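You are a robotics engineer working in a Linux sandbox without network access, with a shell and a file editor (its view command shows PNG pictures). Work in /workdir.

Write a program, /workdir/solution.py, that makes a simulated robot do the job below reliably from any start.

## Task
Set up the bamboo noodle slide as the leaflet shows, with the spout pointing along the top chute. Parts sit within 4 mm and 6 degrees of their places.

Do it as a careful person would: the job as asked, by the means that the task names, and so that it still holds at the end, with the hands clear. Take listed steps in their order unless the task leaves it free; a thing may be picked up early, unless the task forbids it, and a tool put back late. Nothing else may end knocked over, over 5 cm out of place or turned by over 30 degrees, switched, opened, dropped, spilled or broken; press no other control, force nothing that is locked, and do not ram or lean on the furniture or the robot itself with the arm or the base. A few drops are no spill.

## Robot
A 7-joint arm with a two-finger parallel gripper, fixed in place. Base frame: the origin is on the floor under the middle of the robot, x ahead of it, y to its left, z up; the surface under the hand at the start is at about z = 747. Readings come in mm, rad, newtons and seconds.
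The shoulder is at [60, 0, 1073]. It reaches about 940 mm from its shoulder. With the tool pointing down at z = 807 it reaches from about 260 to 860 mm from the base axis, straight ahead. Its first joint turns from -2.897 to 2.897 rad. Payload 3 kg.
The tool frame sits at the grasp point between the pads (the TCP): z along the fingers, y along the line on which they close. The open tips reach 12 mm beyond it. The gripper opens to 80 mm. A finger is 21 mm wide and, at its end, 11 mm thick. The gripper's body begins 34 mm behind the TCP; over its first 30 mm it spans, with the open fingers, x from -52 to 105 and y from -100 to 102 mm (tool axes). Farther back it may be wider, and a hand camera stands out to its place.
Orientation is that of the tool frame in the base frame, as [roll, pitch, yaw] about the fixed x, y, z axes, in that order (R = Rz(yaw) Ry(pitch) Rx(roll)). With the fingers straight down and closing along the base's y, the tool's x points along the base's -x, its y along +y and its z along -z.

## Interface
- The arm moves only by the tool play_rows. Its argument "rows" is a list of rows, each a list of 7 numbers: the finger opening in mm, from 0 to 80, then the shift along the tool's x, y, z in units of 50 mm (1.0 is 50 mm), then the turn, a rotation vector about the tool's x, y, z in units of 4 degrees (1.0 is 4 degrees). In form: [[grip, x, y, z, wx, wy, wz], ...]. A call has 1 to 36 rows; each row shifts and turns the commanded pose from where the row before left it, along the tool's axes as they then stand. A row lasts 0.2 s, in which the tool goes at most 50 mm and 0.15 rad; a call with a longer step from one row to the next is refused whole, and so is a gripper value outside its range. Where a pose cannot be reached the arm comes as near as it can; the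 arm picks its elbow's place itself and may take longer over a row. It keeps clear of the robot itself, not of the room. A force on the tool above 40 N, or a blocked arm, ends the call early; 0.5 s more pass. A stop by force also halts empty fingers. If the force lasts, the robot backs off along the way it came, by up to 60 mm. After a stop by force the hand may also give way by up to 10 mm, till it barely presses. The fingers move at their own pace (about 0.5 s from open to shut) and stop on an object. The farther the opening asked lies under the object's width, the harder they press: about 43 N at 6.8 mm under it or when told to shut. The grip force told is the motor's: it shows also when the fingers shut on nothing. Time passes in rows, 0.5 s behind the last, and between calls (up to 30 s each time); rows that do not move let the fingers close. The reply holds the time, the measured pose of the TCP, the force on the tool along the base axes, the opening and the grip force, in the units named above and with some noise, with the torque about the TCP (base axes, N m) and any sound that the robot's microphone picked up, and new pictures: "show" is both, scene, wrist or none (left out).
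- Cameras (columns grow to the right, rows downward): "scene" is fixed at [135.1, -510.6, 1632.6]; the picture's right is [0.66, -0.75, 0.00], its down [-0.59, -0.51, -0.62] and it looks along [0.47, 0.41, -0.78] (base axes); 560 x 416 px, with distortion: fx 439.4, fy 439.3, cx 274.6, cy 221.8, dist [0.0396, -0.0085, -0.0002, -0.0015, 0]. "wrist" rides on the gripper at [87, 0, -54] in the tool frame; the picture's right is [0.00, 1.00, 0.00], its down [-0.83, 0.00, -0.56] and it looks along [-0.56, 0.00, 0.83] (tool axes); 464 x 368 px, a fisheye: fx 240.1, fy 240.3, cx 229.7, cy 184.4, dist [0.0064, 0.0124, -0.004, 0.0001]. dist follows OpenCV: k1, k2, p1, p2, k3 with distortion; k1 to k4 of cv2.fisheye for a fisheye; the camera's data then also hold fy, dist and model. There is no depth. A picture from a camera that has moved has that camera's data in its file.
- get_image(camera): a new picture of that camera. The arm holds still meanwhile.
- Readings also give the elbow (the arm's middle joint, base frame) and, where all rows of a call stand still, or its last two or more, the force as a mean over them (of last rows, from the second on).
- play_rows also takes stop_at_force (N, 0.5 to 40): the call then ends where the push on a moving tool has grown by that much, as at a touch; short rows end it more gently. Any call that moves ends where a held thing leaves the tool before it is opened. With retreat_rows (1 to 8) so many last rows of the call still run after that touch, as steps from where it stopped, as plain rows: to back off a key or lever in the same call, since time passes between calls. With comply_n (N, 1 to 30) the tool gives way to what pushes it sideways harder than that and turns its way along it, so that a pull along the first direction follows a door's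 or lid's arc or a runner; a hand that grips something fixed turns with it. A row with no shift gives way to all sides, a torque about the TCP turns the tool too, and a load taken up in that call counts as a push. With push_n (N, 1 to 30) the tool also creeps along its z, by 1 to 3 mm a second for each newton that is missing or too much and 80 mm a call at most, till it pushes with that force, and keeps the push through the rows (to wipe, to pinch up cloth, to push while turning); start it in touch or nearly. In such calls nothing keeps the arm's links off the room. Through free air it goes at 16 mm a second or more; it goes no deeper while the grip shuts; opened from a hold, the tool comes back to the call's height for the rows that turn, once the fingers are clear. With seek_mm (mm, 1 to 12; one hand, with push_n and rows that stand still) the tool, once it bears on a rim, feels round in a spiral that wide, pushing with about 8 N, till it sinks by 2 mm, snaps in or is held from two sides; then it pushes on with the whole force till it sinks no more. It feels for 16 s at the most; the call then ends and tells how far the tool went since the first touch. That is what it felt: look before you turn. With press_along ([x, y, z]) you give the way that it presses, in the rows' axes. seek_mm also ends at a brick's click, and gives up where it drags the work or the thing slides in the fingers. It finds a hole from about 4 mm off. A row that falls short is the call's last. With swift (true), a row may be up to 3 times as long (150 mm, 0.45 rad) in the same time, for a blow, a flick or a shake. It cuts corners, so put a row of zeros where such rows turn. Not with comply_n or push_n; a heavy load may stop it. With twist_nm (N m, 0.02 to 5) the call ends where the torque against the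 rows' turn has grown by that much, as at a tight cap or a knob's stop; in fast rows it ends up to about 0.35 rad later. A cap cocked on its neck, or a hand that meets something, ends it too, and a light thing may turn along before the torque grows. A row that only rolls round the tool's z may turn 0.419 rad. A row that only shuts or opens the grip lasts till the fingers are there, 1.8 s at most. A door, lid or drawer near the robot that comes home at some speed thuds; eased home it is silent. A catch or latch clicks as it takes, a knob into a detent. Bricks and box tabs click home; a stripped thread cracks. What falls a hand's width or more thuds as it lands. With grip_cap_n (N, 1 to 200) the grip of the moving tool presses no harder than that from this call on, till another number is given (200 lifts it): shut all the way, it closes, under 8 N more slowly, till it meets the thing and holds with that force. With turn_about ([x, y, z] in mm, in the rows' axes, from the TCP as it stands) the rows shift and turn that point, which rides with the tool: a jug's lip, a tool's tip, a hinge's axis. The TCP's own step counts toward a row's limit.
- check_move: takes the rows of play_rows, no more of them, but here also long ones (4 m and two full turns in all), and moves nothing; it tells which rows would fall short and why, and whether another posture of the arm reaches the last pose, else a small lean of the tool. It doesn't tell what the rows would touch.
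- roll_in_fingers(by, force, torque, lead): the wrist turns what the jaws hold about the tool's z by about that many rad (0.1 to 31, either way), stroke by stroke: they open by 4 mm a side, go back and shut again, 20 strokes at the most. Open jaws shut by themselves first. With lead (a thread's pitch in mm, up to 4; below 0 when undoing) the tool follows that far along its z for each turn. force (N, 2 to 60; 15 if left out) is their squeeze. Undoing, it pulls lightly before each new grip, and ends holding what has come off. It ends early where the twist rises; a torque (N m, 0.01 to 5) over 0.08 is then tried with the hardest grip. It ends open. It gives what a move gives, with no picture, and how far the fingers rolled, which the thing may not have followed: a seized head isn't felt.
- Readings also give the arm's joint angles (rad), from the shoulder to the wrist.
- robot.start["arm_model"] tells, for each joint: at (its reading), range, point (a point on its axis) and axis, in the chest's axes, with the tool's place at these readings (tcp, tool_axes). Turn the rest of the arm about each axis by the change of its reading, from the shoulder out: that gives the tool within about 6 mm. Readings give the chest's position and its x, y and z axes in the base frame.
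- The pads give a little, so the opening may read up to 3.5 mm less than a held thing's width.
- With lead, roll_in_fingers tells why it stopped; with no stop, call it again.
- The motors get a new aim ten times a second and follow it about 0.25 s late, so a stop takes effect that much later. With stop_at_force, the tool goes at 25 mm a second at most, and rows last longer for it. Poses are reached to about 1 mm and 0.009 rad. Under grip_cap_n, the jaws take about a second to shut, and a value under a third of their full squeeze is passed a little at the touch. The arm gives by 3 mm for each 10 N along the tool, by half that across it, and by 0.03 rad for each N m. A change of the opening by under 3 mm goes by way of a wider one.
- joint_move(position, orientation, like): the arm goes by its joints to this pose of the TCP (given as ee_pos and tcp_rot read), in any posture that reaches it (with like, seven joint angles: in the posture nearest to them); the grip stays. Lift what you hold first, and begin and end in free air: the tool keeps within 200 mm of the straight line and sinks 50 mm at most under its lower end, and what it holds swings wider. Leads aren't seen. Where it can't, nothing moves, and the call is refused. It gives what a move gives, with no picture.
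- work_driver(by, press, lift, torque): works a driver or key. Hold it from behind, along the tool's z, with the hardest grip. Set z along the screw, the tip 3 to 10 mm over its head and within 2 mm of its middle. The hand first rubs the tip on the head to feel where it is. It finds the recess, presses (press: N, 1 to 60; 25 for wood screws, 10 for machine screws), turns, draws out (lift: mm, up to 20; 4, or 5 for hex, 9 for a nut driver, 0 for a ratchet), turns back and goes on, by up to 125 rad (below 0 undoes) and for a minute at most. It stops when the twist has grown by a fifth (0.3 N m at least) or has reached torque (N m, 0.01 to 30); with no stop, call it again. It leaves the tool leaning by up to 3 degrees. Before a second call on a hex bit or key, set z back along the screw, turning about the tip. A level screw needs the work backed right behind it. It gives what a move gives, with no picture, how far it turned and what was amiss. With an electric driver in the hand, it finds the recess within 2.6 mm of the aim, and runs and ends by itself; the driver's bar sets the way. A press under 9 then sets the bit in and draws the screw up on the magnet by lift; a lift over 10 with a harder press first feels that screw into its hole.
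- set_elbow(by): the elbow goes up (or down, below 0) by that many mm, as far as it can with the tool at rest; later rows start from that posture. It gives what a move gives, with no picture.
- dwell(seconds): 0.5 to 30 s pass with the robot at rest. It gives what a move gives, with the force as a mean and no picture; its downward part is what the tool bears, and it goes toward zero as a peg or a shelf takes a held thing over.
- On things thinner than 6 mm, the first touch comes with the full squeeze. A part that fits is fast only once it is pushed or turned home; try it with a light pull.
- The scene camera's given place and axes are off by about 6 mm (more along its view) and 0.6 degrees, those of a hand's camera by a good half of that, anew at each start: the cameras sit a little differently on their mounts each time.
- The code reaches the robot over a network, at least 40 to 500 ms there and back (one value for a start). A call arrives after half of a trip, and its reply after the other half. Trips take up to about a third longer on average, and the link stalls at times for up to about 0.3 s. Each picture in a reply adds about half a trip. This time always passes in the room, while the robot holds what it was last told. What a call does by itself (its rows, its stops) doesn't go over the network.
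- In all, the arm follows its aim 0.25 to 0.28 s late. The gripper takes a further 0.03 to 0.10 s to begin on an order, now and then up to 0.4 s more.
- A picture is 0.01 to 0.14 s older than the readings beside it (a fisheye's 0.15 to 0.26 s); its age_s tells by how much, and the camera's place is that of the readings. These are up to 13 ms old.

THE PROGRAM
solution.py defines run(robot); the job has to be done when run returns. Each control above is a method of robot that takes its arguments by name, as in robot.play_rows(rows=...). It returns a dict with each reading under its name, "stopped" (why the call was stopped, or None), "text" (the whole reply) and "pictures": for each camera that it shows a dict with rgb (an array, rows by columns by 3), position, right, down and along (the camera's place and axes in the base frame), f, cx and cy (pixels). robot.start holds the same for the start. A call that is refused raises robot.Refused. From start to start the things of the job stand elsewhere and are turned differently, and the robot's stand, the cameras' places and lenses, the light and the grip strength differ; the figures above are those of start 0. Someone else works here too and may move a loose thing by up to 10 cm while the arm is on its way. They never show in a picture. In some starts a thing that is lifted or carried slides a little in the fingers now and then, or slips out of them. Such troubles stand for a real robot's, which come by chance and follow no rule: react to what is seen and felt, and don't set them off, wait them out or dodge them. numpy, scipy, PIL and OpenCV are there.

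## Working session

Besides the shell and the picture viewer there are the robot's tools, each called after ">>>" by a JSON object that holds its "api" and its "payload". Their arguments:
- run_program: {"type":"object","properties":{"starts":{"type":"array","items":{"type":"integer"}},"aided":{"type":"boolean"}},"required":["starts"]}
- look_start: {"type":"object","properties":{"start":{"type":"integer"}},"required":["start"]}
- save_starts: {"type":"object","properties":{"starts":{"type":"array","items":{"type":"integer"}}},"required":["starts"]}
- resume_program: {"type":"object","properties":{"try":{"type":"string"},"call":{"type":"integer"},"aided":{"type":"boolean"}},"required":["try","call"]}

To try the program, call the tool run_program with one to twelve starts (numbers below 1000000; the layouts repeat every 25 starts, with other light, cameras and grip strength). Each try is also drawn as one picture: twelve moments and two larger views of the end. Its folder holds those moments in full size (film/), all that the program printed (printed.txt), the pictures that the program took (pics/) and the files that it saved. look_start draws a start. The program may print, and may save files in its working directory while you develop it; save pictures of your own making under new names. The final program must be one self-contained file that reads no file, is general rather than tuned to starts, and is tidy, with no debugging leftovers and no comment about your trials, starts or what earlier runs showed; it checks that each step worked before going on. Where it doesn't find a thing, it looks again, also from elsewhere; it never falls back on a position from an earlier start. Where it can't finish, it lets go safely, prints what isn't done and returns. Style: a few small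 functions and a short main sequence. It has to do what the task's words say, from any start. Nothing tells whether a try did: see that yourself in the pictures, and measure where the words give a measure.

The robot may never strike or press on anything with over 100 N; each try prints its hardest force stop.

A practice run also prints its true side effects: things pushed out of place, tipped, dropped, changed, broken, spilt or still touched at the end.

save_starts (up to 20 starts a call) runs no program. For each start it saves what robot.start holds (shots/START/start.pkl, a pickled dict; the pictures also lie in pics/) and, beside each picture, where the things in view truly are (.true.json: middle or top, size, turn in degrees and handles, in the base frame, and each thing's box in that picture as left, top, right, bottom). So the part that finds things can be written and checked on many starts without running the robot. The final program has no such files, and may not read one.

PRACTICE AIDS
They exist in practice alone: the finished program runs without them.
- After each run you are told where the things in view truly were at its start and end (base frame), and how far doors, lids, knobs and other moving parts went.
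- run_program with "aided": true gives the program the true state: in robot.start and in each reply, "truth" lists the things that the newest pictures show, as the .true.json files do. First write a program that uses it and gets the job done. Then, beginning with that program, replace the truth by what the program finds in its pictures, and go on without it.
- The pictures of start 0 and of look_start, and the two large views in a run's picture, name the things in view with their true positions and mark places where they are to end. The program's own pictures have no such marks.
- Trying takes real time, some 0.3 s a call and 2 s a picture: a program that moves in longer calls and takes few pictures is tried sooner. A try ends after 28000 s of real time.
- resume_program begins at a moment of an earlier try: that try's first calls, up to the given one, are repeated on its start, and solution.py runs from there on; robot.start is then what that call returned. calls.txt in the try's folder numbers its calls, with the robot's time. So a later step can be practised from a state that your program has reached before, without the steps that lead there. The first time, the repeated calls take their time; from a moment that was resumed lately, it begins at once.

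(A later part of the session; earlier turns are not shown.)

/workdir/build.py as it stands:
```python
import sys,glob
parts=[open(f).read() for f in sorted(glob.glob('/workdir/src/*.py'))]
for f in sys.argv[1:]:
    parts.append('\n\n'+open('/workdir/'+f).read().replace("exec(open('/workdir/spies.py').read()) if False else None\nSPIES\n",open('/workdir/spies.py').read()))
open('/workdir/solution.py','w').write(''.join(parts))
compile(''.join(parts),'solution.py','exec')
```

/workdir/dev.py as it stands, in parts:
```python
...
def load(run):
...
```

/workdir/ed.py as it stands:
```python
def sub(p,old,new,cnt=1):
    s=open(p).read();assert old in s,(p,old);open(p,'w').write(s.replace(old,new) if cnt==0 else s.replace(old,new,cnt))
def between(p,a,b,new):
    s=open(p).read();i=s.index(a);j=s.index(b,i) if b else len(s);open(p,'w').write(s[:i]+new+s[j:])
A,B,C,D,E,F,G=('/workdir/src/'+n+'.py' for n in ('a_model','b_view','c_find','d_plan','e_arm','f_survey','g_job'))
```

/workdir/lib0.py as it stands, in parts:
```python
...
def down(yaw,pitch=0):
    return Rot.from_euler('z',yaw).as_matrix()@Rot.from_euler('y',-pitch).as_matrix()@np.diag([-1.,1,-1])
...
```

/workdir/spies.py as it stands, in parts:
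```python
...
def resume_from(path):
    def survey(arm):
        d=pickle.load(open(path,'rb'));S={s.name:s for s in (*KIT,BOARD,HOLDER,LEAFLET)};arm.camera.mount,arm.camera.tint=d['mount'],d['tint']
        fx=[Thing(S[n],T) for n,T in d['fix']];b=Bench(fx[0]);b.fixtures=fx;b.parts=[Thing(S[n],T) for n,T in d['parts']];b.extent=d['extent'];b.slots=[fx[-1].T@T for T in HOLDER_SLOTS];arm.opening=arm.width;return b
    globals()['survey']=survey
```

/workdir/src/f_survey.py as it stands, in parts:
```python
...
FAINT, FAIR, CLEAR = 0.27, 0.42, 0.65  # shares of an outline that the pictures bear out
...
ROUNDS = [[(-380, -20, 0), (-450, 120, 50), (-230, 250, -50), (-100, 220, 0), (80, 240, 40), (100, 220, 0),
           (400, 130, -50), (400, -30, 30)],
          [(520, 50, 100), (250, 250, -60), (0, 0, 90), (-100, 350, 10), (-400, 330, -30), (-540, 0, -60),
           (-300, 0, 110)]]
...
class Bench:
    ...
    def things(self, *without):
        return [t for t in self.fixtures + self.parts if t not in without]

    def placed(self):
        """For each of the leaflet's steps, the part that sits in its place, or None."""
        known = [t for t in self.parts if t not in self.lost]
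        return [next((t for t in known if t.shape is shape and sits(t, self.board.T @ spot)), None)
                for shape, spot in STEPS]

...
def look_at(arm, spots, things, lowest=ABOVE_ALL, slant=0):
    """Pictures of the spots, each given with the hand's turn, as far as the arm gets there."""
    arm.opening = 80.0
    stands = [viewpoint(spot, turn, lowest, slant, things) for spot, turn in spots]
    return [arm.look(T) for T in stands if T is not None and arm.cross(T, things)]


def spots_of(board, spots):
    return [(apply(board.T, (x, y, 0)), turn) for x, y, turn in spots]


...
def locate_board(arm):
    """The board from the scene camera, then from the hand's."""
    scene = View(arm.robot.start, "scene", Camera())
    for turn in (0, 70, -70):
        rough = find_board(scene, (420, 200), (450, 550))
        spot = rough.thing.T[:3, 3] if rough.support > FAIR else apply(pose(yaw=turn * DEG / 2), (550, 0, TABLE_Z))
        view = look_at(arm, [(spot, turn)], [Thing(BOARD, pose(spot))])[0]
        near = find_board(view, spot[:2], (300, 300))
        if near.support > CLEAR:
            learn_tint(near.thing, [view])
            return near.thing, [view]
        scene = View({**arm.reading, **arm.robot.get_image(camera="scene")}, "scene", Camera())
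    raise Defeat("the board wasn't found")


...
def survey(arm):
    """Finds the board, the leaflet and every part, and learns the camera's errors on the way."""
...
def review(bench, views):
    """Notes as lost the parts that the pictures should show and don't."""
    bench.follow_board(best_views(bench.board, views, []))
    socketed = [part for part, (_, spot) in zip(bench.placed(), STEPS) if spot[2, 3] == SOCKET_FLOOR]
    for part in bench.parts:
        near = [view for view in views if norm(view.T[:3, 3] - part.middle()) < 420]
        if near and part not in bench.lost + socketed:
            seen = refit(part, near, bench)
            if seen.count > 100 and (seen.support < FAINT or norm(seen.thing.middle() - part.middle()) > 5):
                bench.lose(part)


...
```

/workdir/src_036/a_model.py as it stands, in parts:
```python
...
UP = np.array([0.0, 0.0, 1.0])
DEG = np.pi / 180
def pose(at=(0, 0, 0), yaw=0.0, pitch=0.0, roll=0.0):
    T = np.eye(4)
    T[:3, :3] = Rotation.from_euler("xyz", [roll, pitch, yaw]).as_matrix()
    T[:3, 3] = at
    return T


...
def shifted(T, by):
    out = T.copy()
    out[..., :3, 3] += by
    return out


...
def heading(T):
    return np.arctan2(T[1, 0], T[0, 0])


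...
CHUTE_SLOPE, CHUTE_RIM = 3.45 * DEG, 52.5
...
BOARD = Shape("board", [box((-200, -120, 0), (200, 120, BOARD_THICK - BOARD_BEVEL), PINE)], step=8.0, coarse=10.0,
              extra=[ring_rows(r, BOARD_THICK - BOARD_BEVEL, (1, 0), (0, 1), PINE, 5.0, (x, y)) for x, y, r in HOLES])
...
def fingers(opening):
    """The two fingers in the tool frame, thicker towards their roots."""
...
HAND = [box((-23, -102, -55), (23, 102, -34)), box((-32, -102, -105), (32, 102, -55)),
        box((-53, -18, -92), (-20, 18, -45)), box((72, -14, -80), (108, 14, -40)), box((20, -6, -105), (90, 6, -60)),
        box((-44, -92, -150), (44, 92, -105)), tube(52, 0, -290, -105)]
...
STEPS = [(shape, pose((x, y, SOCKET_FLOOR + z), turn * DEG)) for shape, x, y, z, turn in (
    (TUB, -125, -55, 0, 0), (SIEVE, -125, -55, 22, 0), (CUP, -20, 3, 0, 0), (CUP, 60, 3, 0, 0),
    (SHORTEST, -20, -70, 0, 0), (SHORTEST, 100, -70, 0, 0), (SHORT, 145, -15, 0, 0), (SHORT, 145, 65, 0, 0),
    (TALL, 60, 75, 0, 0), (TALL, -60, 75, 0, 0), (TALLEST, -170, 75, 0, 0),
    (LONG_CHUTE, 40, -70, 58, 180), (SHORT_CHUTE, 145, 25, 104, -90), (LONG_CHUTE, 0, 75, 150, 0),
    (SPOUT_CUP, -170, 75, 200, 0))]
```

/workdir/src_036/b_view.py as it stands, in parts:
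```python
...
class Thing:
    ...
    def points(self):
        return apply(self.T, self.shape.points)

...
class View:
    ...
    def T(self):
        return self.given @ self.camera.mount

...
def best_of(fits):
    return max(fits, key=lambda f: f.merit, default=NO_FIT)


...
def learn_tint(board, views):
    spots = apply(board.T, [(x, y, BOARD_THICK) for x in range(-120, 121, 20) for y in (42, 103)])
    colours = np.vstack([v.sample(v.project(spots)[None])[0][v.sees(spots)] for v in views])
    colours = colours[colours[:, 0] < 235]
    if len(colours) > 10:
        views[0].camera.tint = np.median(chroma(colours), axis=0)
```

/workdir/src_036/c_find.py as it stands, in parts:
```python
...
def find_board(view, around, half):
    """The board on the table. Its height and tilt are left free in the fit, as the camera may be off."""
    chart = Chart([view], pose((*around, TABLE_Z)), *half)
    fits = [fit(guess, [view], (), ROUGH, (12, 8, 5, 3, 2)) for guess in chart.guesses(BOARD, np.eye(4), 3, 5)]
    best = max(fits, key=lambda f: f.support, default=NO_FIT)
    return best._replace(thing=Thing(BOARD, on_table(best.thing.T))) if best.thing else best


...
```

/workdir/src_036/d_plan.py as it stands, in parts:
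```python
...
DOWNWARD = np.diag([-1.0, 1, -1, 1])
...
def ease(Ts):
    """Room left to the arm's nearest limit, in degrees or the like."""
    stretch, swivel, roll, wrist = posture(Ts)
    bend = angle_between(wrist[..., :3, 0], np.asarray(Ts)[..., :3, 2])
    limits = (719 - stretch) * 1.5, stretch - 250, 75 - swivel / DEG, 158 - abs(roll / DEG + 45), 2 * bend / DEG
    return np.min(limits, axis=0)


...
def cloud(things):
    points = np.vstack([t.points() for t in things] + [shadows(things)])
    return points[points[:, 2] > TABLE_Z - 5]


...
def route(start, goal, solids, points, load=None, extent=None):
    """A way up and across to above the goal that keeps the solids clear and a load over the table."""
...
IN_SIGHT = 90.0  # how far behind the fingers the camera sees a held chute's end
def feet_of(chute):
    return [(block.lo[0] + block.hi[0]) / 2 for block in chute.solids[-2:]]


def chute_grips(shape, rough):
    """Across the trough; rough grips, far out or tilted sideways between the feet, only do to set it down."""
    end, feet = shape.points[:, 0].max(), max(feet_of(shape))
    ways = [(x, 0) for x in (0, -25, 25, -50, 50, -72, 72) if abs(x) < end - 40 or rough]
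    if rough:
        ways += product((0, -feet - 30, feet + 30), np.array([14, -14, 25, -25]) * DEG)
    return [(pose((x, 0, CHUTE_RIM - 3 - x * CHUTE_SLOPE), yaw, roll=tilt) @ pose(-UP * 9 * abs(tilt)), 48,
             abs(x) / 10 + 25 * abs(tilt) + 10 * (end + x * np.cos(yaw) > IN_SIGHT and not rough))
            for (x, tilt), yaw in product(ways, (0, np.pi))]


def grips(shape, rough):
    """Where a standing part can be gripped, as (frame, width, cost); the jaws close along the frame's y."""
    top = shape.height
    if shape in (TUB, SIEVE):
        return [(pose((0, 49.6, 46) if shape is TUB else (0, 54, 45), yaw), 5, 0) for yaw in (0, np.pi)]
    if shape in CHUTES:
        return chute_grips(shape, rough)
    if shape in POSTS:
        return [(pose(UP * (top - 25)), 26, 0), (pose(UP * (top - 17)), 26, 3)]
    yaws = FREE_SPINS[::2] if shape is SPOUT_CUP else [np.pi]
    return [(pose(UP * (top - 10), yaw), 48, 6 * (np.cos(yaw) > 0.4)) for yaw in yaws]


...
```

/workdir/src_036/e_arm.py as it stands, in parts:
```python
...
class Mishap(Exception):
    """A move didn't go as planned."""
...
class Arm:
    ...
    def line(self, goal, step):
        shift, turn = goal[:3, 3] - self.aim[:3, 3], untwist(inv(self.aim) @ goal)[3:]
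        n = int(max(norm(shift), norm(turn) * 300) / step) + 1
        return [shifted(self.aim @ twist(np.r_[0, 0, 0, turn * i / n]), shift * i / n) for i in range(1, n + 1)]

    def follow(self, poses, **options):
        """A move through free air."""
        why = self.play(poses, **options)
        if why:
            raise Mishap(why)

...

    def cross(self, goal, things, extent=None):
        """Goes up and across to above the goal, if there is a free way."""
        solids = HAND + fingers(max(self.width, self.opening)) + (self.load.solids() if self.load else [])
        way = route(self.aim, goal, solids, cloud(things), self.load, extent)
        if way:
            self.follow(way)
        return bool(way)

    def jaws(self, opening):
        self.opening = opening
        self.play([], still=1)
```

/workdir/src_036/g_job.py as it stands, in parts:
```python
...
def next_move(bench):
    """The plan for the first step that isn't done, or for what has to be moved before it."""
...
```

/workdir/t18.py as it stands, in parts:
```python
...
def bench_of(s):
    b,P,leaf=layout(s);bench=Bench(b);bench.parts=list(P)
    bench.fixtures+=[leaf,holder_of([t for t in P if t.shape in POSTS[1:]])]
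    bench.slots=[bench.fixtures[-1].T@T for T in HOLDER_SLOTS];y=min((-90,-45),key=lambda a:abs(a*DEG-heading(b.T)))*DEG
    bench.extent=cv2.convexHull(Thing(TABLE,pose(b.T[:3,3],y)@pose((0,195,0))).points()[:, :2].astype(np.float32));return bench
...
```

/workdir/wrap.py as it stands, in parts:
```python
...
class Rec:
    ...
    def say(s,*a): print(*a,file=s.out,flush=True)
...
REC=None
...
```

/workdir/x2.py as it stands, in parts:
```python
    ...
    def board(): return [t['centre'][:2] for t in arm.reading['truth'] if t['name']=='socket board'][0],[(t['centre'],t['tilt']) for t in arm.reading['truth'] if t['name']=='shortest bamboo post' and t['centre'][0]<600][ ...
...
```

```bash
cd /workdir; cat x1.py | head -30; echo ----; cat x2.py | head -30; echo ----; cat x4.py | head -30; echo ---; cat spies.py
```

```text
import pickle
def steps(T,poses):
    out=[]
    for P in poses:
        d=untwist(inv(T)@P);out.append([80.0,*map(float,d[:3]/50),*map(float,d[3:]/(4*DEG))]);T=P
    return out
def run(robot):
    rng=np.random.default_rng(0);log=[];T0=tool_pose(robot.start);a=polar(T0)
    for i in range(260):
        over=i%2
        b=np.array([rng.uniform(800,960),a[1],rng.uniform(790,1050),(rng.uniform(125,205) if over else rng.uniform(-60,60))*DEG,rng.uniform(10,50)*DEG*(-1 if over else 1),0])
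        m=np.r_[650,b[1],b[2]+100,b[3:]];m2=np.r_[b[0]-60,b[1],b[2]+50,b[3:]]
        poses=[from_polar(a+(m-a)*k/14) for k in range(1,15)]+[from_polar(m+(m2-m)*k/6) for k in range(1,7)]+[from_polar(m2+(b-m2)*k/4) for k in range(1,5)]
        try: r=robot.check_move(rows=steps(T0,poses))
        except robot.Refused as e: r={'text':'REF '+str(e)}
        log.append((b,r))
    pickle.dump(log,open('log.pkl','wb'))
    print(log[0],log[1])
----
def _exp(robot):
    arm=Arm(robot);arm.opening=0.0
    top=arm.T.copy();top[:3,3]=[517.0,18.6,826]
    def board(): return [t['centre'][:2] for t in arm.reading['truth'] if t['name']=='socket board'][0],[(t['centre'],t['tilt']) for t in arm.reading['truth'] if t['name']=='shortest bamboo post' and t['centre'][0]<600][0]
    def say(s): REC.say('EXP',s,arm.T[:3,3],arm.reading['wrist_force'],board(),np.degrees(untwist(inv(top)@arm.T)[3:]),round(arm.reading['t'],1),(arm.reading['stopped'] or '')[:70])
    for mode in ({'comply_n':1.5},{}):
      for off in [(3,0),(0,2),(5,1),(0,0),(6,4)]:
        arm.move(shifted(top,[*off,0]),5);arm.play([],still=2);say(f'{off} {mode}')
        arm.play(arm.line(shifted(arm.aim,-UP*31),2),stop_at_force=4,comply_n=1.5);say('   down')
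        down=[float(v) for v in -arm.T[2,:3]]
        if arm.T[2,3]>809: arm.play([],still=12,push_n=7,press_along=down,**mode);say('   push')
        if arm.T[2,3]>809: arm.play([],still=10,push_n=8,press_along=down,seek_mm=4);say('   seek')
        arm.play(arm.line(shifted(arm.T,UP*(826-arm.T[2,3])),4),comply_n=2)
_run=_exp
----
# dev: lay chutes on their sides and photograph them
def spill(arm,bench,part,side,height,turn=0):
    others=bench.things(part);to=planner(part,others)
    for spot in free_spots(bench,part,others):
        if abs(wrap(heading(spot)-np.arctan2(spot[1,3],spot[0,3])-turn*DEG))>0.1: continue
        move=to(spot)
        if move.gap>7 and ease(shifted(spot@pose(UP*50,roll=side*62*DEG)@pose(-UP*50)@move.hold.T,UP*height))>5: break
    else: raise Defeat('no spill')
    pick(arm,bench,move);arm.cross(shifted(move.place,UP*height),others);arm.move(shifted(move.place,UP*height))
    arm.move(shifted(spot@pose(UP*50,roll=side*62*DEG)@pose(-UP*50)@move.hold.T,UP*height));arm.jaws(80);arm.load=None
    arm.move(shifted(move.place,UP*(height+90)));part.T=spot;bench.lose(part);REC.say('SPILL',part.shape.name,spot[:3,3])
def _exp(robot):
    arm=Arm(robot);bench=survey(arm)
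    for shape,side,turn in ((LONG_CHUTE,1,0),(SHORT_CHUTE,-1,0)):
        part=max((t for t in bench.parts if t.shape is shape),key=lambda t:planner(t,bench.things(t))(t.T).gap)
        spill(arm,bench,part,side,75,turn);dump_state(arm,bench)
        others=bench.things(part);spot=part.T[:3,3]
        look_at(arm,[(spot,t) for t in (0,75,-75)],others,TABLE_Z+240,15)
        look_at(arm,[(spot,t) for t in (0,80,-80)],others,TABLE_Z+120,10)
_run=_exp
---
def rel(bench,T): return apply(inv(bench.board.T),T[:3,3]).round().astype(int)
spy('carry',before=lambda arm,bench,move:REC.say(f"CARRY #{len(REC.log)-1} {move.part.shape.name} {rel(bench,move.part.T)}{' lying' if lies(move.part) else ''} to {rel(bench,move.target)} gap {move.gap:.0f} pick {np.degrees(polar(move.pick)[3:5]).round()} place {np.degrees(polar(move.place)[3:5]).round()} cost {move.hold.cost:.1f}"))
spy('sight',after=lambda r,part,*a:REC.say(f"    sight {LASTFIT[-1].support:.2f}/{LASTFIT[-1].count}",truth_err(part)))
OLD=[0]
spy('measure',before=lambda arm,*a:OLD.__setitem__(0,arm.load.T.copy()),after=lambda r,arm,bench,part,view:REC.say(f"    measure {LASTFIT[-1].support:.2f}/{LASTFIT[-1].count} d",untwist(arm.load.T@inv(OLD[0]))*[1,1,1,57,57,57],truth_err(part)))
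_fb=Bench.follow_board
def _fb2(s,views):
    T=s.board.T.copy();r=_fb(s,views);REC.say(f"    board {LASTFIT[-1].support:.2f}/{LASTFIT[-1].count}",untwist(inv(T)@r)*[1,1,1,57,57,57],truth_err(s.board));return r
Bench.follow_board=_fb2
spy('insert',after=lambda r,arm,seated,*a:REC.say("    insert",r,arm.T[:3,3]-seated[:3,3]))
spy('survey',after=lambda b,arm:(REC.say('SURVEY mount',untwist(arm.camera.mount)*[1,1,1,57,57,57],arm.camera.tint,truth_err(b.board)),[REC.say('   ',t.shape.name,apply(inv(b.board.T),t.T[:3,3]),round(wrap(heading(t.T)-heading(b.board.T))/DEG)) for t in b.things()]))
def _tr(bench,part): return [(rel(bench,pose(t['centre'])).tolist(),t['tilt']) for t in REC.last.get('truth',[]) if NAMES.get(t['name']) is part.shape]
spy('find_near',before=lambda arm,bench,part,spot:dump_state(arm,bench),after=lambda r,arm,bench,part,spot:REC.say(f'FIND #{len(REC.log)-1}',part.shape.name,'lost '+str(_tr(bench,part)) if part in bench.lost else 'found',rel(bench,part.T),truth_err(part)))
_mi=Mishap.__init__
Mishap.__init__=lambda s,*a:(REC.say('MISHAP',*a,f'(last fit {LASTFIT[-1].support:.2f}/{LASTFIT[-1].count})'),_mi(s,*a))[1]

def dump_state(arm,bench,*a):
    pickle.dump(dict(mount=arm.camera.mount,tint=arm.camera.tint,extent=bench.extent,fix=[(t.shape.name,t.T) for t in bench.fixtures],parts=[(t.shape.name,t.T) for t in bench.parts]),open(f'state{len(REC.log)-1}.pkl','wb'))
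spy('next_move',before=lambda bench,*a:dump_state(ARM[0],bench))
ARM=[0];_ai=Arm.__init__
Arm.__init__=lambda s,r:(ARM.__setitem__(0,s),_ai(s,r))[1]
def resume_from(path):
    def survey(arm):
        d=pickle.load(open(path,'rb'));S={s.name:s for s in (*KIT,BOARD,HOLDER,LEAFLET)};arm.camera.mount,arm.camera.tint=d['mount'],d['tint']
        fx=[Thing(S[n],T) for n,T in d['fix']];b=Bench(fx[0]);b.fixtures=fx;b.parts=[Thing(S[n],T) for n,T in d['parts']];b.extent=d['extent'];b.slots=[fx[-1].T@T for T in HOLDER_SLOTS];arm.opening=arm.width;return b
    globals()['survey']=survey
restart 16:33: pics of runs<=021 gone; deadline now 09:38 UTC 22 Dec
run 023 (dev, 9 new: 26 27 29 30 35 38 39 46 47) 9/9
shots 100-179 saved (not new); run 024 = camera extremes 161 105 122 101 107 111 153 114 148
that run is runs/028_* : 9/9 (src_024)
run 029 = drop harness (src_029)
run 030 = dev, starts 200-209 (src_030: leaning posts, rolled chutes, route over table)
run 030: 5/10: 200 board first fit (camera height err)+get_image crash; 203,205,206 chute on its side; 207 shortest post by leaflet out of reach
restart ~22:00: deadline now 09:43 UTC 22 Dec
resume_program does NOT reproduce slips (random per try). keep.py saves pics to keep/
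run 035 = x3 drops (src_035); run 036 = CLEAN build starts 222-231 (src_036)
run 036 clean: 9/10 (225: tallest post slipped->floor; 227 ok after 9 retries; 230 slip recovered; 222,223 moved part)
run 037 = x6 swing experiment
run 038 = x6 swing experiment, cap 17 N
```

```bash
cd /workdir; cat src/b_view.py src/c_find.py
```

```text
# ---------------------------------------------------------------- pictures

@dataclass(eq=False)
class Thing:
    shape: Shape
    T: np.ndarray
    moves: int = 0
    failed_holds: tuple = ()

    def solids(self):
        return placed(self.shape.solids, self.T)

    def points(self):
        return apply(self.T, self.shape.points)

    def middle(self):
        return apply(self.T, self.shape.middle)


def lies(part):
    return part.T[2, 2] < 0.7


class Camera:
    """What is learnt about one camera: the error of its mount and the board's colour in it."""

    def __init__(self):
        self.mount, self.tint = np.eye(4), np.array([-0.11, -0.25], np.float32)


def tool_pose(reading):
    roll, pitch, yaw = reading["tcp_rot"]
    return pose(reading["ee_pos"], yaw, pitch, roll)


class View:
    """One picture, with the hand as it stood then."""

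    def __init__(self, reading, name, camera):
        self.lens, self.camera, self.tool = reading["pictures"][name], camera, tool_pose(reading)
        self.given = pose(self.lens["position"])
        self.given[:3, :3] = Rotation.from_matrix(
            np.transpose([self.lens[k] for k in ("right", "down", "along")])).as_matrix()
        self.rgb = cv2.GaussianBlur(self.lens["rgb"].astype(np.float32), (0, 0), 0.6)
        self.fisheye = self.lens["model"] == "fisheye"
        self.hand = placed(fingers(reading["gripper_width"]) + ([PALM_SEEN] if self.fisheye else HAND), self.tool)

    @property
    def T(self):
        return self.given @ self.camera.mount

    def project(self, points):
        T, lens, k = self.T, self.lens, self.lens["dist"]
        x, y, z = np.moveaxis((points - T[:3, 3]) @ T[:3, :3], -1, 0)
        if self.fisheye:
            r = np.hypot(x, y) + 1e-9
            a = np.arctan2(r, z)
            scale = a * np.polyval([k[3], k[2], k[1], k[0], 1], a * a) / r
            u, v = x * scale, y * scale
        else:
            x, y = (np.clip(c / np.maximum(z, 1), -1.2, 1.2) for c in (x, y))
            r = x * x + y * y
            scale = np.polyval([k[4], k[1], k[0], 1], r) + 2 * (k[2] * y + k[3] * x)
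            u, v = x * scale + k[3] * r, y * scale + k[2] * r
        return np.stack([u * lens["f"] + lens["cx"], v * lens["fy"] + lens["cy"]], -1)

    def inside(self, uv):
        half = np.array(self.rgb.shape[1::-1]) / 2
        framed = (np.abs(uv - half) < half - 4).all(axis=-1)
        return framed & (norm(uv - half, axis=-1) < 245) if self.fisheye else framed

    def sees(self, points, solids=()):
        seen = self.inside(self.project(points))
        seen[seen] = ~hidden([*self.hand, *solids], self.T[:3, 3], points[seen])
        return seen

    def sample(self, uv):
        """Colours at a two-dimensional array of picture points."""
        return cv2.remap(self.rgb, uv.astype(np.float32), None, cv2.INTER_LINEAR, borderMode=cv2.BORDER_REPLICATE)

    def likeness(self, rgb, colour):
        """How well colours suit the given kind, from 0 to 1. A burnt-out channel may be brighter than it reads."""
        c = COLOURS[colour]
        off = chroma(rgb) - self.camera.tint - c[..., :2]
        off = (off - np.clip(off, 0, 0.22 * (rgb[..., :2] > 245))) / c[..., 2:4]
        return np.exp(-0.5 * (off ** 2).sum(axis=-1) ** 2 / 2)


def chroma(rgb):
    return np.diff(np.log(rgb + 4), axis=-1)


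def rows_of(thing, eye):
    """A thing's outline as it faces the eye. A standing chute shades its lower parts, so only its rim counts."""
    rows = turned_rows(thing.T, thing.shape.rows)
    sights = eye - rows[:, :3]
    rows = rows[dot(unit(sights), rows[:, 6:9]) > np.clip(norm(sights, axis=1) / 1200, 0.07, 0.2)]
    rows = np.vstack([rows] + [flanks(s, eye, thing.shape.step) for s in thing.solids() if s.outer < NO_LIMIT])
    return rows[rows[:, 9] == CREAM] if thing.shape in CHUTES and not lies(thing) else rows


def visible_rows(thing, view, solids):
    rows = rows_of(thing, view.T[:3, 3])
    return rows[view.sees(rows[:, :3], thing.solids() + solids)]


def find_edges(view, rows, reach):
    """Looks across the outline for each row's edge, up to reach (mm) away.

    Gives how far off it lies (px), how clear it is, and how that offset follows the point (px / mm).
    """
    p, inward, colour = rows[:, :3], rows[:, 3:6], rows[:, 9].astype(int)[:, None]
    uv = view.project(p)
    slopes = np.stack([view.project(p + 0.1 * e) - uv for e in np.eye(3)], -1) / 0.1
    across = unit(np.einsum("nij,nj->ni", slopes, np.cross(inward, rows[:, 6:9]))[:, ::-1] * [1, -1])
    follow = np.einsum("ni,nij->nj", across, slopes)
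    outward = -np.sign((follow * inward).sum(axis=1))[:, None]
    across, follow = across * outward, follow * outward
    spread = np.clip(reach * norm(follow, axis=1), 1.5, 30)[:, None]
    steps = np.arange(-np.ceil(spread.max()) - 2.5, np.ceil(spread.max()) + 2.6, 0.5)
    line = view.sample(uv[:, None] + across[:, None] * steps[:, None])
    change = norm(line[:, 4:-2] - line[:, 2:-4], axis=2)
    before, peak, after = change[:, :-2], change[:, 1:-1], change[:, 2:]
    own, other, steps = line[:, 1:-7], line[:, 7:-1], steps[4:-4]
    light, dark = own.mean(axis=2) + 10, other.mean(axis=2) + 10
    shade = np.maximum(COLOURS[colour, 4] * (1 - dark / light), COLOURS[colour, 5] * (1 - light / dark))
    differs = np.maximum(1 - view.likeness(other, colour), np.minimum(8 * shade, 1))
    clear = np.tanh(12 * peak / (light + dark + 60)) * view.likeness(own, colour) * differs
    clear *= (peak >= before) & (peak > after) & (np.abs(steps) <= spread)
    pick = np.arange(len(p)), (clear * np.exp(-(steps / spread) ** 2)).argmax(axis=1)
    fine = 0.25 * (after - before)[pick] / np.maximum((2 * peak - before - after)[pick], 1e-6)
    return steps[pick[1]] + np.clip(fine, -0.25, 0.25), clear[pick], follow


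def edge_terms(thing, view, solids, reach):
    """The outline's points, their offsets, weights and slopes, and how well each is borne out."""
    rows = visible_rows(thing, view, solids)
    if not len(rows):
        return rows, np.zeros(0), np.zeros(0), np.zeros((0, 3)), np.zeros(0)
    offset, clear, follow = find_edges(view, rows, reach)
    slack = np.maximum(0.4 * reach * norm(follow, axis=1), 0.6)
    weight = clear / (1 + (offset / slack) ** 2)
    near = np.abs(offset) < np.maximum(1.2, 0.9 * norm(follow, axis=1))
    return rows, offset, weight, follow, near * np.minimum(2 * clear, 1)


def slopes_about(T, rows, follow):
    """How the offsets follow a twist of the frame T."""
    R = T[:3, :3]
    return np.c_[follow @ R, np.cross(rows[:, :3] - T[:3, 3], follow) @ R]


def solids_near(things, spot, radius):
    return [s for t in things if norm(t.middle() - spot) < radius + t.shape.size for s in t.solids()]


def support(thing, rows, borne):
    """The share of an outline that the pictures bear out; each colour counts, and each end of a chute."""
    own = turned_rows(inv(thing.T), rows)
    across = np.abs(np.cross(own[:, 3:6], own[:, 6:9])[:, 0]) < 0.5
    kinds = np.where(across & (thing.shape in CHUTES) & (rows[:, 9] != CEDAR), np.sign(own[:, 0]) - 2, rows[:, 9])
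    shares = [borne[kinds == kind].mean() + 0.02 for kind in np.unique(kinds)]
    weights = [np.sqrt((kinds == kind).sum()) * (3 if kind < 0 else 1) for kind in np.unique(kinds)]
    return float(np.exp(np.average(np.log(shares), weights=weights))) if len(rows) >= 12 else 0.0


ON_TABLE = np.array([30, 30, 0.01, 1e-4, 1e-4, 0.5])
UPRIGHT = np.array([3, 3, 1, 1e-4, 1e-4, 0.5])
STANDING = np.array([5, 5, 1, 0.004, 0.004, 0.02])
IN_HAND = np.array([2, 1.5, 2, 0.008, 0.02, 0.008])
LEANING = np.array([3, 3, 2, 0.03, 0.03, 0.1])
ROUGH = np.array([30, 30, 8, 0.015, 0.015, 0.5])
ANYHOW = np.array([30, 30, 5, 0.1, 0.1, 0.5])
Fit = namedtuple("Fit", "thing support count merit")
NO_FIT = Fit(None, 0.0, 0, 0.0)


def fit(thing, views, others=(), play=ON_TABLE, reaches=(8, 5, 3, 2, 1), pivot=None):
    """Moves a thing onto its edges. Play is how far it may be off along and about the pivot's axes."""
    pivot = pose(thing.middle()) if pivot is None else pivot
    solids, grip, state = solids_near(others, thing.middle(), 200), inv(pivot) @ thing.T, np.zeros(6)
    for reach in (*reaches, reaches[-1]):
        frame = pivot @ twist(state)
        guess = Thing(thing.shape, frame @ grip)
        rows, offset, weight, follow, borne = map(
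            np.concatenate, zip(*[edge_terms(guess, v, solids, reach) for v in views]))
        J = slopes_about(frame, rows, follow)
        step = np.linalg.solve(J.T * weight @ J + np.diag(play ** -2.0), J.T * weight @ offset - state / play ** 2)
        state = untwist(twist(state) @ twist(step))
    share = support(guess, rows, borne)
    return Fit(Thing(thing.shape, pivot @ twist(state) @ grip), share, len(rows), share * borne.sum())


def best_of(fits):
    return max(fits, key=lambda f: f.merit, default=NO_FIT)


def calibrate(board, views, others=(), reaches=(10, 7, 4, 2, 1.5, 1, 1), board_play=ON_TABLE):
    """Finds the board's place and the error of one camera's mount together."""
    camera, solids = views[0].camera, [s for t in others for s in t.solids()]
    play = np.r_[board_play, 3, 3, 3, 0.01, 0.01, 0.01]
    for reach in reaches:
        H = np.diag(play ** -2.0)
        g = -np.r_[np.zeros(6), untwist(camera.mount)] / play ** 2
        for view in views:
            rows, offset, weight, follow, _ = edge_terms(board, view, solids, reach)
            J = np.c_[slopes_about(board.T, rows, follow), -slopes_about(view.T, rows, follow)]
            H, g = H + J.T * weight @ J, g + J.T * weight @ offset
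        step = np.linalg.solve(H, g)
        board.T, camera.mount = board.T @ twist(step[:6]), camera.mount @ twist(step[6:])


def learn_tint(board, views):
    spots = apply(board.T, [(x, y, BOARD_THICK) for x in range(-120, 121, 20) for y in (42, 103)])
    colours = np.vstack([v.sample(v.project(spots)[None])[0][v.sees(spots)] for v in views])
    colours = colours[colours[:, 0] < 235]
    if len(colours) > 10:
        views[0].camera.tint = np.median(chroma(colours), axis=0)


# ---------------------------------------------------------------- finding things

CELL, CELLS_ROUND = 2.5, 130


class Chart:
    """The pictures laid over a patch of the table, as colour borders at any height above it."""

    def __init__(self, views, T, half_x, half_y):
        self.views, self.T, self.layers, self.looks, self.found = views, T, {}, {}, {}
        xs, ys = np.arange(-half_x, half_x, CELL), np.arange(-half_y, half_y, CELL)
        self.cells = np.dstack([*np.meshgrid(xs, ys), np.zeros((len(ys), len(xs)))])
        self.masks = [self.free_pixels(view) for view in views]

    @staticmethod
    def free_pixels(view):
        mask = view.inside(np.dstack(np.meshgrid(*map(np.arange, view.rgb.shape[1::-1])))).astype(np.uint8)
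        for s in view.hand:
            for u, v in view.project(skin(s, 3)).astype(int).tolist():
                cv2.circle(mask, (u, v), 7 if view.fisheye else 3, 0, -1)
        return mask

    def look(self, index, colour):
        if (index, colour) not in self.looks:
            view = self.views[index]
            like, light = view.likeness(view.rgb, colour), view.rgb.mean(axis=2) + 10
            if COLOURS[colour, 4] > COLOURS[colour, 5]:
                like = like * np.clip(light / cv2.GaussianBlur(light, (0, 0), 9) - 0.4, 0, 1.2)
            self.looks[index, colour] = like.astype(np.float32)
        return self.looks[index, colour]

    def borders(self, height, colour):
        """The way in which a colour sets in at each cell, as an x and a y part."""
        if (height, colour) not in self.layers:
            total, count = 0, 0.5
            coarse = apply(self.T, self.cells + UP * height)[::2, ::2]
            for i, view in enumerate(self.views):
                uv = cv2.pyrUp(view.project(coarse).astype(np.float32), dstsize=self.cells.shape[1::-1])
                seen = cv2.remap(self.masks[i], uv, None, cv2.INTER_NEAREST)
                dy, dx = np.gradient(cv2.remap(self.look(i, colour), uv, None, cv2.INTER_LINEAR))
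                total, count = total + seen * np.array([dx, dy]) / (np.hypot(dx, dy) + 0.15), count + seen
            self.layers[height, colour] = (total / count).astype(np.float32)
        return self.layers[height, colour]

    def scores(self, rows):
        """For each cell, how well an outline that stands there suits the borders."""
        (h, w), pad = self.cells.shape[:2], CELLS_ROUND
        total = np.zeros((h + 2 * pad, w + 2 * pad), np.float32)
        for x, y, z, dx, dy, *_, colour in rows.tolist():
            window = total[pad - round(y / CELL):, pad - round(x / CELL):][:h, :w]
            for part, way in zip(self.borders(5 * round(z / 5), int(colour)), (dx, dy)):
                cv2.scaleAdd(part, way, window, window)
        return total[pad:-pad, pad:-pad] / max(len(rows), 1)

    def guesses(self, shape, rest, yaw_step, number):
        """The likeliest poses of a shape that lies as the rest pose says."""
        key = shape, rest.tobytes()
        if key not in self.found:
            self.found[key] = self.peaks(shape, rest, yaw_step)
        return self.found[key][:number]

    def peaks(self, shape, rest, yaw_step):
        eye, thing = np.array([1.0, 0, 3000]), Thing(shape, rest)
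        rows = rows_of(thing, eye)
        rows = rows[(rows[:, 8] > 0.3) & (rows[:, 2] < 230) & ~hidden(thing.solids(), eye, rows[:, :3])]
        rows = rows[np.linspace(0, len(rows) - 1, min(len(rows), 120)).astype(int)]
        best, best_yaw = np.full(self.cells.shape[:2], -1, np.float32), np.zeros(self.cells.shape[:2])
        for yaw in np.arange(0, 360, yaw_step) * DEG:
            score = self.scores(turned_rows(pose(yaw=yaw), rows))
            best_yaw[score > best] = yaw
            best = np.maximum(best, score)
        peaks = np.argwhere((best == cv2.dilate(best, np.ones((9, 9)))) & (best > 0.4 * best.max()))
        peaks = sorted(map(tuple, peaks), key=lambda cell: -best[cell])[:40]
        return [Thing(shape, self.T @ pose(self.cells[cell], best_yaw[cell]) @ rest) for cell in peaks]


def find_board(view, around, half):
    """The board on the table. Its height and tilt are left free in the fit, as the camera may be off."""
    chart = Chart([view], pose((*around, TABLE_Z)), *half)
    fits = [fit(guess, [view], (), ROUGH, (12, 8, 5, 3, 2)) for guess in chart.guesses(BOARD, np.eye(4), 3, 5)]
    best = max(fits, key=lambda f: f.support, default=NO_FIT)
    return best._replace(thing=Thing(BOARD, on_table(best.thing.T))) if best.thing else best


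def best_views(thing, views, others, number=3):
    """The pictures that show most of a thing, and from nearest."""
    solids = solids_near(others, thing.middle(), 200)
    points = thing.points()[::max(1, len(thing.shape.points) // 40)]
    return sorted(views, key=lambda v: -v.sees(points, solids).mean() / norm(v.T[:3, 3] - thing.middle()))[:number]


def lookalikes(thing):
    """Poses, in its own frame, in which a thing can be mistaken for itself."""
    shape, flips = thing.shape, [np.eye(4)]
    if shape in CHUTES:
        pivots = [np.eye(4), pose(UP * CHUTE_RIM, pitch=CHUTE_SLOPE)][:1 + (thing.T[2, 2] < 0.99)]
        flips += [T @ pose(yaw=np.pi) @ inv(T) for T in pivots]
        return [pose((x, 0, 0)) @ T for x in (-14, -7, 0, 7, 14) for T in flips]
    if shape in (TUB, SIEVE):
        return [pose((x, y, 0)) for x, y in product((-5, 0, 5), repeat=2)]
    if lies(thing):
        flips.append(pose(UP * shape.height, roll=np.pi))
    if shape is SPOUT_CUP:
        return [T @ pose(yaw=yaw) for T in flips for yaw in np.arange(0, 360, 12) * DEG]
    return [pose(UP * z) @ T for T in flips for z in ((-12, -6, 0, 6, 12) if lies(thing) else [0])]


def settle(thing, views, others, play):
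    """The best fit near a rough pose."""
    trials = [fit(Thing(thing.shape, thing.T @ T), views, others, play, (4, 2)) for T in lookalikes(thing)]
    return fit(best_of(trials).thing, views, others, play, (3, 2, 1))


def overlaps(thing, others):
    """Whether a thing would share its space with one of the others."""
    points, near = thing.points()[::2], [t for t in others if norm(t.middle() - thing.middle()) < 400]
    return any((distance(t.solids(), points) < (-3 if t.shape is BOARD else 0)).mean() > 0.05 for t in near)


def plausible(seen, others):
    """Whether enough of a fitted thing is in sight, and it rests on something without piercing it."""
    points, near = seen.thing.points(), [t for t in others if norm(t.middle() - seen.thing.middle()) < 400]
    gaps = {t: distance(t.solids(), points).min() for t in near}
    over = points[:, 2].min() - TABLE_Z
    rests_on_something = min([over, *gaps.values()]) < 6
    pierces = over < -6 or any(gap < -13 * seen.support and t.shape not in (BOARD, HOLDER) for t, gap in gaps.items())
    return (seen.count > np.clip(1.2 * seen.thing.shape.size, 60, 170) and rests_on_something
            and not pierces and not overlaps(seen.thing, others))


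def search(chart, shape, others, rests, play=ON_TABLE):
    """The likeliest thing of a shape that lies as one of the rest poses says and isn't one of the others."""
    guesses = []
    for rest in rests:
        yaw_step = 360 if rest[2, 2] ** 2 > 0.999 and shape not in (LEAFLET, *CHUTES) else min(500 / shape.size, 12)
        guesses += islice((g for g in chart.guesses(shape, rest, yaw_step, 40) if not overlaps(g, others)), 4)
    fits = [fit(g, best_views(g, chart.views, others), others, play, (8, 5, 3, 2)) for g in guesses]
    fits = islice((f for f in sorted(fits, key=lambda f: -f.merit) if plausible(f, others)), 2 + len(rests) // 8)
    return best_of(settle(f.thing, best_views(f.thing, chart.views, others), others, play) for f in fits)


def jostle(thing, views, others):
    """The best of many fits from poses round about, since one may be stuck on the wrong edges."""
    views, best = best_views(thing, views, others, 4), NO_FIT
    pushes = np.random.default_rng(0).normal(size=(60, 6)) * [8, 8, 8, 0.2, 0.2, 0.2]
    for push in [np.zeros(6), *pushes]:
        about = pose(thing.middle())
        seen = fit(Thing(thing.shape, about @ twist(push) @ inv(about) @ thing.T), views, others, ANYHOW)
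        if seen.merit > best.merit and plausible(seen, others):
            best, thing = seen, seen.thing
    return best
```

```bash
cd /workdir; cat > /tmp/e.py <<'EOF'
from ed import *
between(D,'def chute_grips','def grips(', '''def chute_grips(shape, rough):
    """Across the trough or, deeper, across a foot: caught by a foot's corner alone, a chute swings.

    Rough grips, far out or tilted sideways, only do to set it down.
    """
    end, feet = shape.points[:, 0].max(), max(feet_of(shape))
    ways = [(x, 0, 3, 48) for x in (0, -25, 25) if abs(x) < feet - 30]
    ways += [(x + off, 0, 8, 50) for x, off in product(feet_of(shape), (-6, 6))]
    if rough:
        ways += product((0, -feet - 30, feet + 30), np.array([0, 14, -14, 25, -25]) * DEG, [3], [48])
    return [(pose((x, 0, CHUTE_RIM - depth - x * CHUTE_SLOPE), yaw, roll=tilt) @ pose(-UP * 9 * abs(tilt)), width,
             abs(x) / 10 + 25 * abs(tilt) + 10 * (end + x * np.cos(yaw) > IN_SIGHT and not rough))
            for (x, tilt, depth, width), yaw in product(ways, (0, np.pi))]


''')
between(E,'    def cross(','    def jaws(','''    def cross(self, goal, things, extent=None):
        """Goes up and across to above the goal, if there is a free way, which may begin above a limit of the arm."""
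        solids = HAND + fingers(max(self.width, self.opening)) + (self.load.solids() if self.load else [])
        for rise in (0, 60, 120):
            start = shifted(self.aim, UP * rise)
            way = route(start, goal, solids, cloud(things), self.load, extent)
            if way:
                self.follow(self.line(start, 30) + way if rise else way)
                return True
        return False

''')
sub(F,'''        view = look_at(arm, [(spot, turn)], [Thing(BOARD, pose(spot))])[0]
        near = find_board(view, spot[:2], (300, 300))
        if near.support > CLEAR:
            learn_tint(near.thing, [view])
            return near.thing, [view]
''','''        views = look_at(arm, [(spot, turn)], [Thing(BOARD, pose(spot))])
        near = best_of(find_board(view, spot[:2], (300, 300)) for view in views)
        if near.support > CLEAR:
            learn_tint(near.thing, views)
            return near.thing, views
''')
sub(F,'''    """Notes as lost the parts that the pictures should show and don't."""
''','''    """Notes as lost the parts that the pictures should show and don't."""
    if not views:
        raise Mishap("no free way to look round")
''')
EOF
cp /tmp/e.py ./_e.py; python _e.py; rm _e.py; python build.py
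(OMP_NUM_THREADS=1 python t18.py 0 1 2 3 4 5 6 7 8 9 10 11 12 > o1.txt 2>&1 &); OMP_NUM_THREADS=1 python t18.py 13 14 15 16 17 18 19 20 21 22 23 24 > o2.txt 2>&1; sleep 20; cat o1.txt o2.txt
```

```text
0 15 s shortest:8/-0 | park tallest:30/-0 | long chute:10/-0
1 26 s park tallest:30/-0 | park tall:30/-0 | short chute:7/-0
2 24 s park tall:27/-0 | park tallest:30/-0 | long chute:7/24
3 17 s park tallest:30/-0 | park short chute:11/-11/r-25
4 18 s park tallest:30/-0
5 17 s park tallest:30/-0 | long chute:10/-0
6 27 s park tallest:30/-0
7 32 s park tallest:30/-0 | shortest:7/-33
8 14 s park tallest:30/-0 | shortest:10/-12
9 27 s shortest:13/-33 | park tallest:30/12 | park tall:30/12 | park short:23/12 | park short chute:13/12 | long chute:10/-0
10 30 s park tall:25/12 | park tallest:30/-0 | park tall:21/-0 | shortest:11/-33 | park long chute:17/-0
11 20 s shortest:14/-33 | shortest:11/12 | park tallest:30/-0
13 41 s park tall:27/-0 | park shortest:6/-12 | park tallest:30/-0 | shortest:18/-33 | long chute:9/-12
14 31 s park tallest:30/-0 | park tall:23/-0
15 15 s park tall:19/-24 | shortest:19/-33 | park tallest:30/12
16 19 s shortest:8/-12 | park tallest:30/-0 | long chute:10/-0
17 21 s shortest:8/-40 | park tall:24/12 | park short:13/24
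18 22 s park tall:25/12 | park tallest:30/-0 | park long chute:9/-11/r25
19 19 s park tall:25/12 | shortest:9/-40 | park tallest:30/-0 | long chute:10/-0
20 14 s park tallest:30/12 | long chute:10/-0 | park long chute:30/-0/r-14
21 21 s park tallest:30/-0 | shortest:8/-12 | park shortest:8/-12
22 14 s park spout cup:30/-0 | park tallest:30/-0 | long chute:10/-0
23 15 s park tallest:30/-0 | park long chute:19/-0/r-14
24 19 s park tallest:30/12 | park tall:30/-0 | park short chute:19/-0 | long chute:9/-0
```

```bash
cd /workdir; tail -1 o1.txt; cat > t78.py <<'EOF'
from t18 import *
for s in map(int,sys.argv[1:]):
    bench=bench_of(s);out=[]
    for n in range(30):
        pl=bench.placed()
        if None not in pl: break
        shape,spot=STEPS[pl.index(None)]
        move=next_move(bench);part,T=move.part,move.target
        if part.shape in CHUTES:
            H=move.hold.T
            out.append(f"{'' if np.allclose(T,bench.board.T@spot) else 'park '}{part.shape.name[:5]} x{H[0,3]:.0f} yaw{heading(H@DOWNWARD)/DEG:.0f} lean{np.degrees(np.arcsin(H[0,2])):.0f} open{move.hold.opening} gap{move.gap:.0f}")
        part.T=T;part.moves+=1
    print(s,' | '.join(out),flush=True)
EOF
(OMP_NUM_THREADS=1 python t78.py 0 1 2 3 4 5 6 7 8 9 10 11 12 > o1.txt 2>&1 &); OMP_NUM_THREADS=1 python t78.py 13 14 15 16 17 18 19 20 21 22 23 24 > o2.txt 2>&1; sleep 45; cat o1.txt o2.txt
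```

```text
12 15 s park tallest:30/-0 | shortest:11/33
0 long  x-54 yaw0 lean0 open72 gap24 | short x0 yaw180 lean0 open58 gap25 | long  x-54 yaw0 lean0 open72 gap10
1 long  x-54 yaw0 lean0 open60 gap15 | short x0 yaw180 lean0 open58 gap7 | long  x0 yaw180 lean24 open70 gap11
2 long  x-54 yaw0 lean0 open72 gap28 | short x0 yaw180 lean0 open70 gap30 | long  x66 yaw180 lean-24 open72 gap7
3 long  x0 yaw0 lean-12 open70 gap25 | park short x0 yaw175 lean12 open70 gap11 | short x0 yaw180 lean12 open70 gap26 | long  x0 yaw180 lean0 open70 gap12
4 long  x-54 yaw0 lean-12 open72 gap25 | short x-46 yaw0 lean24 open72 gap16 | long  x0 yaw180 lean0 open70 gap13
5 long  x-54 yaw0 lean-12 open72 gap21 | short x0 yaw180 lean0 open70 gap27 | long  x-54 yaw180 lean0 open72 gap10
6 long  x-66 yaw0 lean0 open60 gap17 | short x0 yaw180 lean0 open70 gap30 | long  x54 yaw180 lean0 open72 gap30
7 long  x-54 yaw0 lean-24 open72 gap27 | short x0 yaw180 lean0 open70 gap12 | long  x-25 yaw180 lean0 open70 gap13
8 long  x54 yaw0 lean-24 open72 gap25 | short x0 yaw180 lean0 open70 gap28 | long  x-25 yaw180 lean0 open70 gap13
9 long  x-54 yaw0 lean0 open72 gap28 | park short x-70 yaw180 lean-12 open70 gap13 | short x0 yaw180 lean0 open70 gap30 | long  x-54 yaw0 lean0 open72 gap10
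10 long  x-54 yaw0 lean0 open60 gap22 | short x0 yaw180 lean12 open70 gap26 | park long  x-90 yaw0 lean0 open70 gap17 | long  x54 yaw180 lean12 open72 gap29
11 long  x0 yaw0 lean-24 open70 gap30 | short x0 yaw180 lean0 open58 gap28 | long  x0 yaw180 lean24 open70 gap13
12 long  x66 yaw180 lean12 open72 gap16 | short x0 yaw180 lean0 open70 gap30 | long  x-25 yaw180 lean0 open70 gap13
13 long  x-54 yaw0 lean-12 open72 gap26 | short x0 yaw180 lean0 open58 gap25 | long  x-66 yaw0 lean-12 open72 gap9
14 long  x-54 yaw0 lean12 open72 gap25 | short x0 yaw180 lean0 open70 gap30 | long  x0 yaw180 lean0 open70 gap12
15 long  x-66 yaw0 lean0 open72 gap27 | short x0 yaw180 lean0 open70 gap30 | long  x54 yaw180 lean-12 open72 gap30
16 long  x-54 yaw0 lean0 open72 gap30 | short x0 yaw180 lean0 open70 gap28 | long  x-54 yaw0 lean0 open72 gap10
17 long  x-66 yaw0 lean24 open72 gap12 | short x0 yaw180 lean0 open70 gap29 | long  x0 yaw180 lean24 open70 gap16
18 long  x-54 yaw0 lean0 open72 gap30 | short x0 yaw180 lean0 open58 gap20 | park long  x90 yaw-175 lean12 open70 gap9 | long  x54 yaw180 lean0 open72 gap30
19 long  x-54 yaw0 lean12 open72 gap25 | short x0 yaw180 lean0 open70 gap30 | long  x-54 yaw180 lean0 open72 gap10
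20 long  x-54 yaw0 lean0 open60 gap10 | short x0 yaw180 lean0 open70 gap23 | park long  x0 yaw0 lean0 open70 gap30 | long  x54 yaw180 lean0 open72 gap30
21 long  x-54 yaw0 lean0 open72 gap30 | short x0 yaw180 lean0 open70 gap30 | long  x0 yaw180 lean0 open70 gap14
22 long  x-54 yaw0 lean0 open72 gap29 | short x0 yaw180 lean-12 open70 gap30 | long  x-54 yaw0 lean0 open72 gap10
23 long  x-54 yaw0 lean0 open72 gap21 | short x46 yaw180 lean-12 open72 gap30 | park long  x0 yaw0 lean0 open70 gap19 | long  x54 yaw180 lean0 open72 gap30
24 long  x-54 yaw0 lean0 open72 gap28 | park short x70 yaw0 lean0 open70 gap19 | short x0 yaw180 lean0 open70 gap30 | long  x-66 yaw0 lean0 open72 gap9
```

```bash
cd /workdir; cat > x7.py <<'EOF'
# dev: get out of the stuck pose
resume_from('/workdir/runs/038_start227/state378.pkl')
def _exp(robot):
    arm=Arm(robot);bench=survey(arm)
    REC.say('ease',ease(arm.T),robot.start.get('joint_angles'),list(robot.start))
    views=look_at(arm,spots_of(bench.board,ROUNDS[0][:3]),bench.things())
    print('views',len(views))
    for n,kw,r in REC.log: REC.say(n,r.get('ee_pos'),r.get('joints'),r.get('stopped'))
_run=_exp
EOF
python build.py wrap.py x7.py
```

```text
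(no output)
```

>>> {"api": "resume_program", "payload": {"try": "038_start227", "call": 378, "aided": true}}

```text
start 227: the program ran to its end; ended at 749 s after 6 calls; force stops 0; side effects: none; picture: runs/039_start227/film.png
truly, at the start (base frame, mm): socket board middle [371.0, 442.0, 760.0], turned -45.0 degrees; shortest bamboo post middle [581.0, 569.0, 782.0], turned 149.0 degrees; shortest bamboo post middle [526.0, 687.0, 782.0], turned -28.0 degrees; short bamboo post middle [496.0, 567.0, 809.0], turned -45.0 degrees; short bamboo post middle [615.0, 448.0, 809.0], turned -45.0 degrees; tall bamboo post middle [378.0, 686.0, 832.0], turned -45.0 degrees; tall bamboo post middle [536.0, 527.0, 832.0], turned -45.0 degrees; tallest bamboo post middle [457.0, 607.0, 857.0], turned -45.0 degrees; long bamboo chute middle [261.0, 706.0, 777.0], turned -134.0 degrees; short bamboo chute middle [66.0, 682.0, 776.0], turned 39.0 degrees; long bamboo chute middle [28.0, 799.0, 777.0], turned 51.0 degrees; bamboo dipping cup middle [823.0, 265.0, 774.0], turned 2.0 degrees; bamboo dipping cup middle [769.0, 138.0, 774.0], turned -169.0 degrees; bamboo spout cup middle [726.0, 372.0, 786.0], turned -49.0 degrees; small cedar tub middle [552.0, 178.0, 772.0], turned 159.0 degrees; woven noodle sieve middle [638.0, 304.0, 768.0], turned -35.0 degrees
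truly, at the end (base frame, mm): socket board middle [371.0, 442.0, 760.0], turned -45.0 degrees; shortest bamboo post middle [581.0, 569.0, 782.0], turned 149.0 degrees; shortest bamboo post middle [526.0, 687.0, 782.0], turned -28.0 degrees; short bamboo post middle [496.0, 567.0, 809.0], turned -45.0 degrees; short bamboo post middle [615.0, 448.0, 809.0], turned -45.0 degrees; tall bamboo post middle [378.0, 686.0, 832.0], turned -45.0 degrees; tall bamboo post middle [536.0, 527.0, 832.0], turned -45.0 degrees; tallest bamboo post middle [457.0, 607.0, 857.0], turned -45.0 degrees; long bamboo chute middle [565.0, 195.0, 777.0], turned -168.0 degrees; short bamboo chute middle [66.0, 682.0, 776.0], turned 39.0 degrees; long bamboo chute middle [28.0, 799.0, 777.0], turned 51.0 degrees; bamboo dipping cup middle [823.0, 265.0, 774.0], turned 2.0 degrees; bamboo dipping cup middle [769.0, 138.0, 774.0], turned -169.0 degrees; bamboo spout cup middle [726.0, 372.0, 786.0], turned -49.0 degrees; small cedar tub middle [245.0, 492.0, 780.0], turned -150.0 degrees; woven noodle sieve middle [638.0, 304.0, 768.0], turned -35.0 degrees
views 3
cpu 1
```

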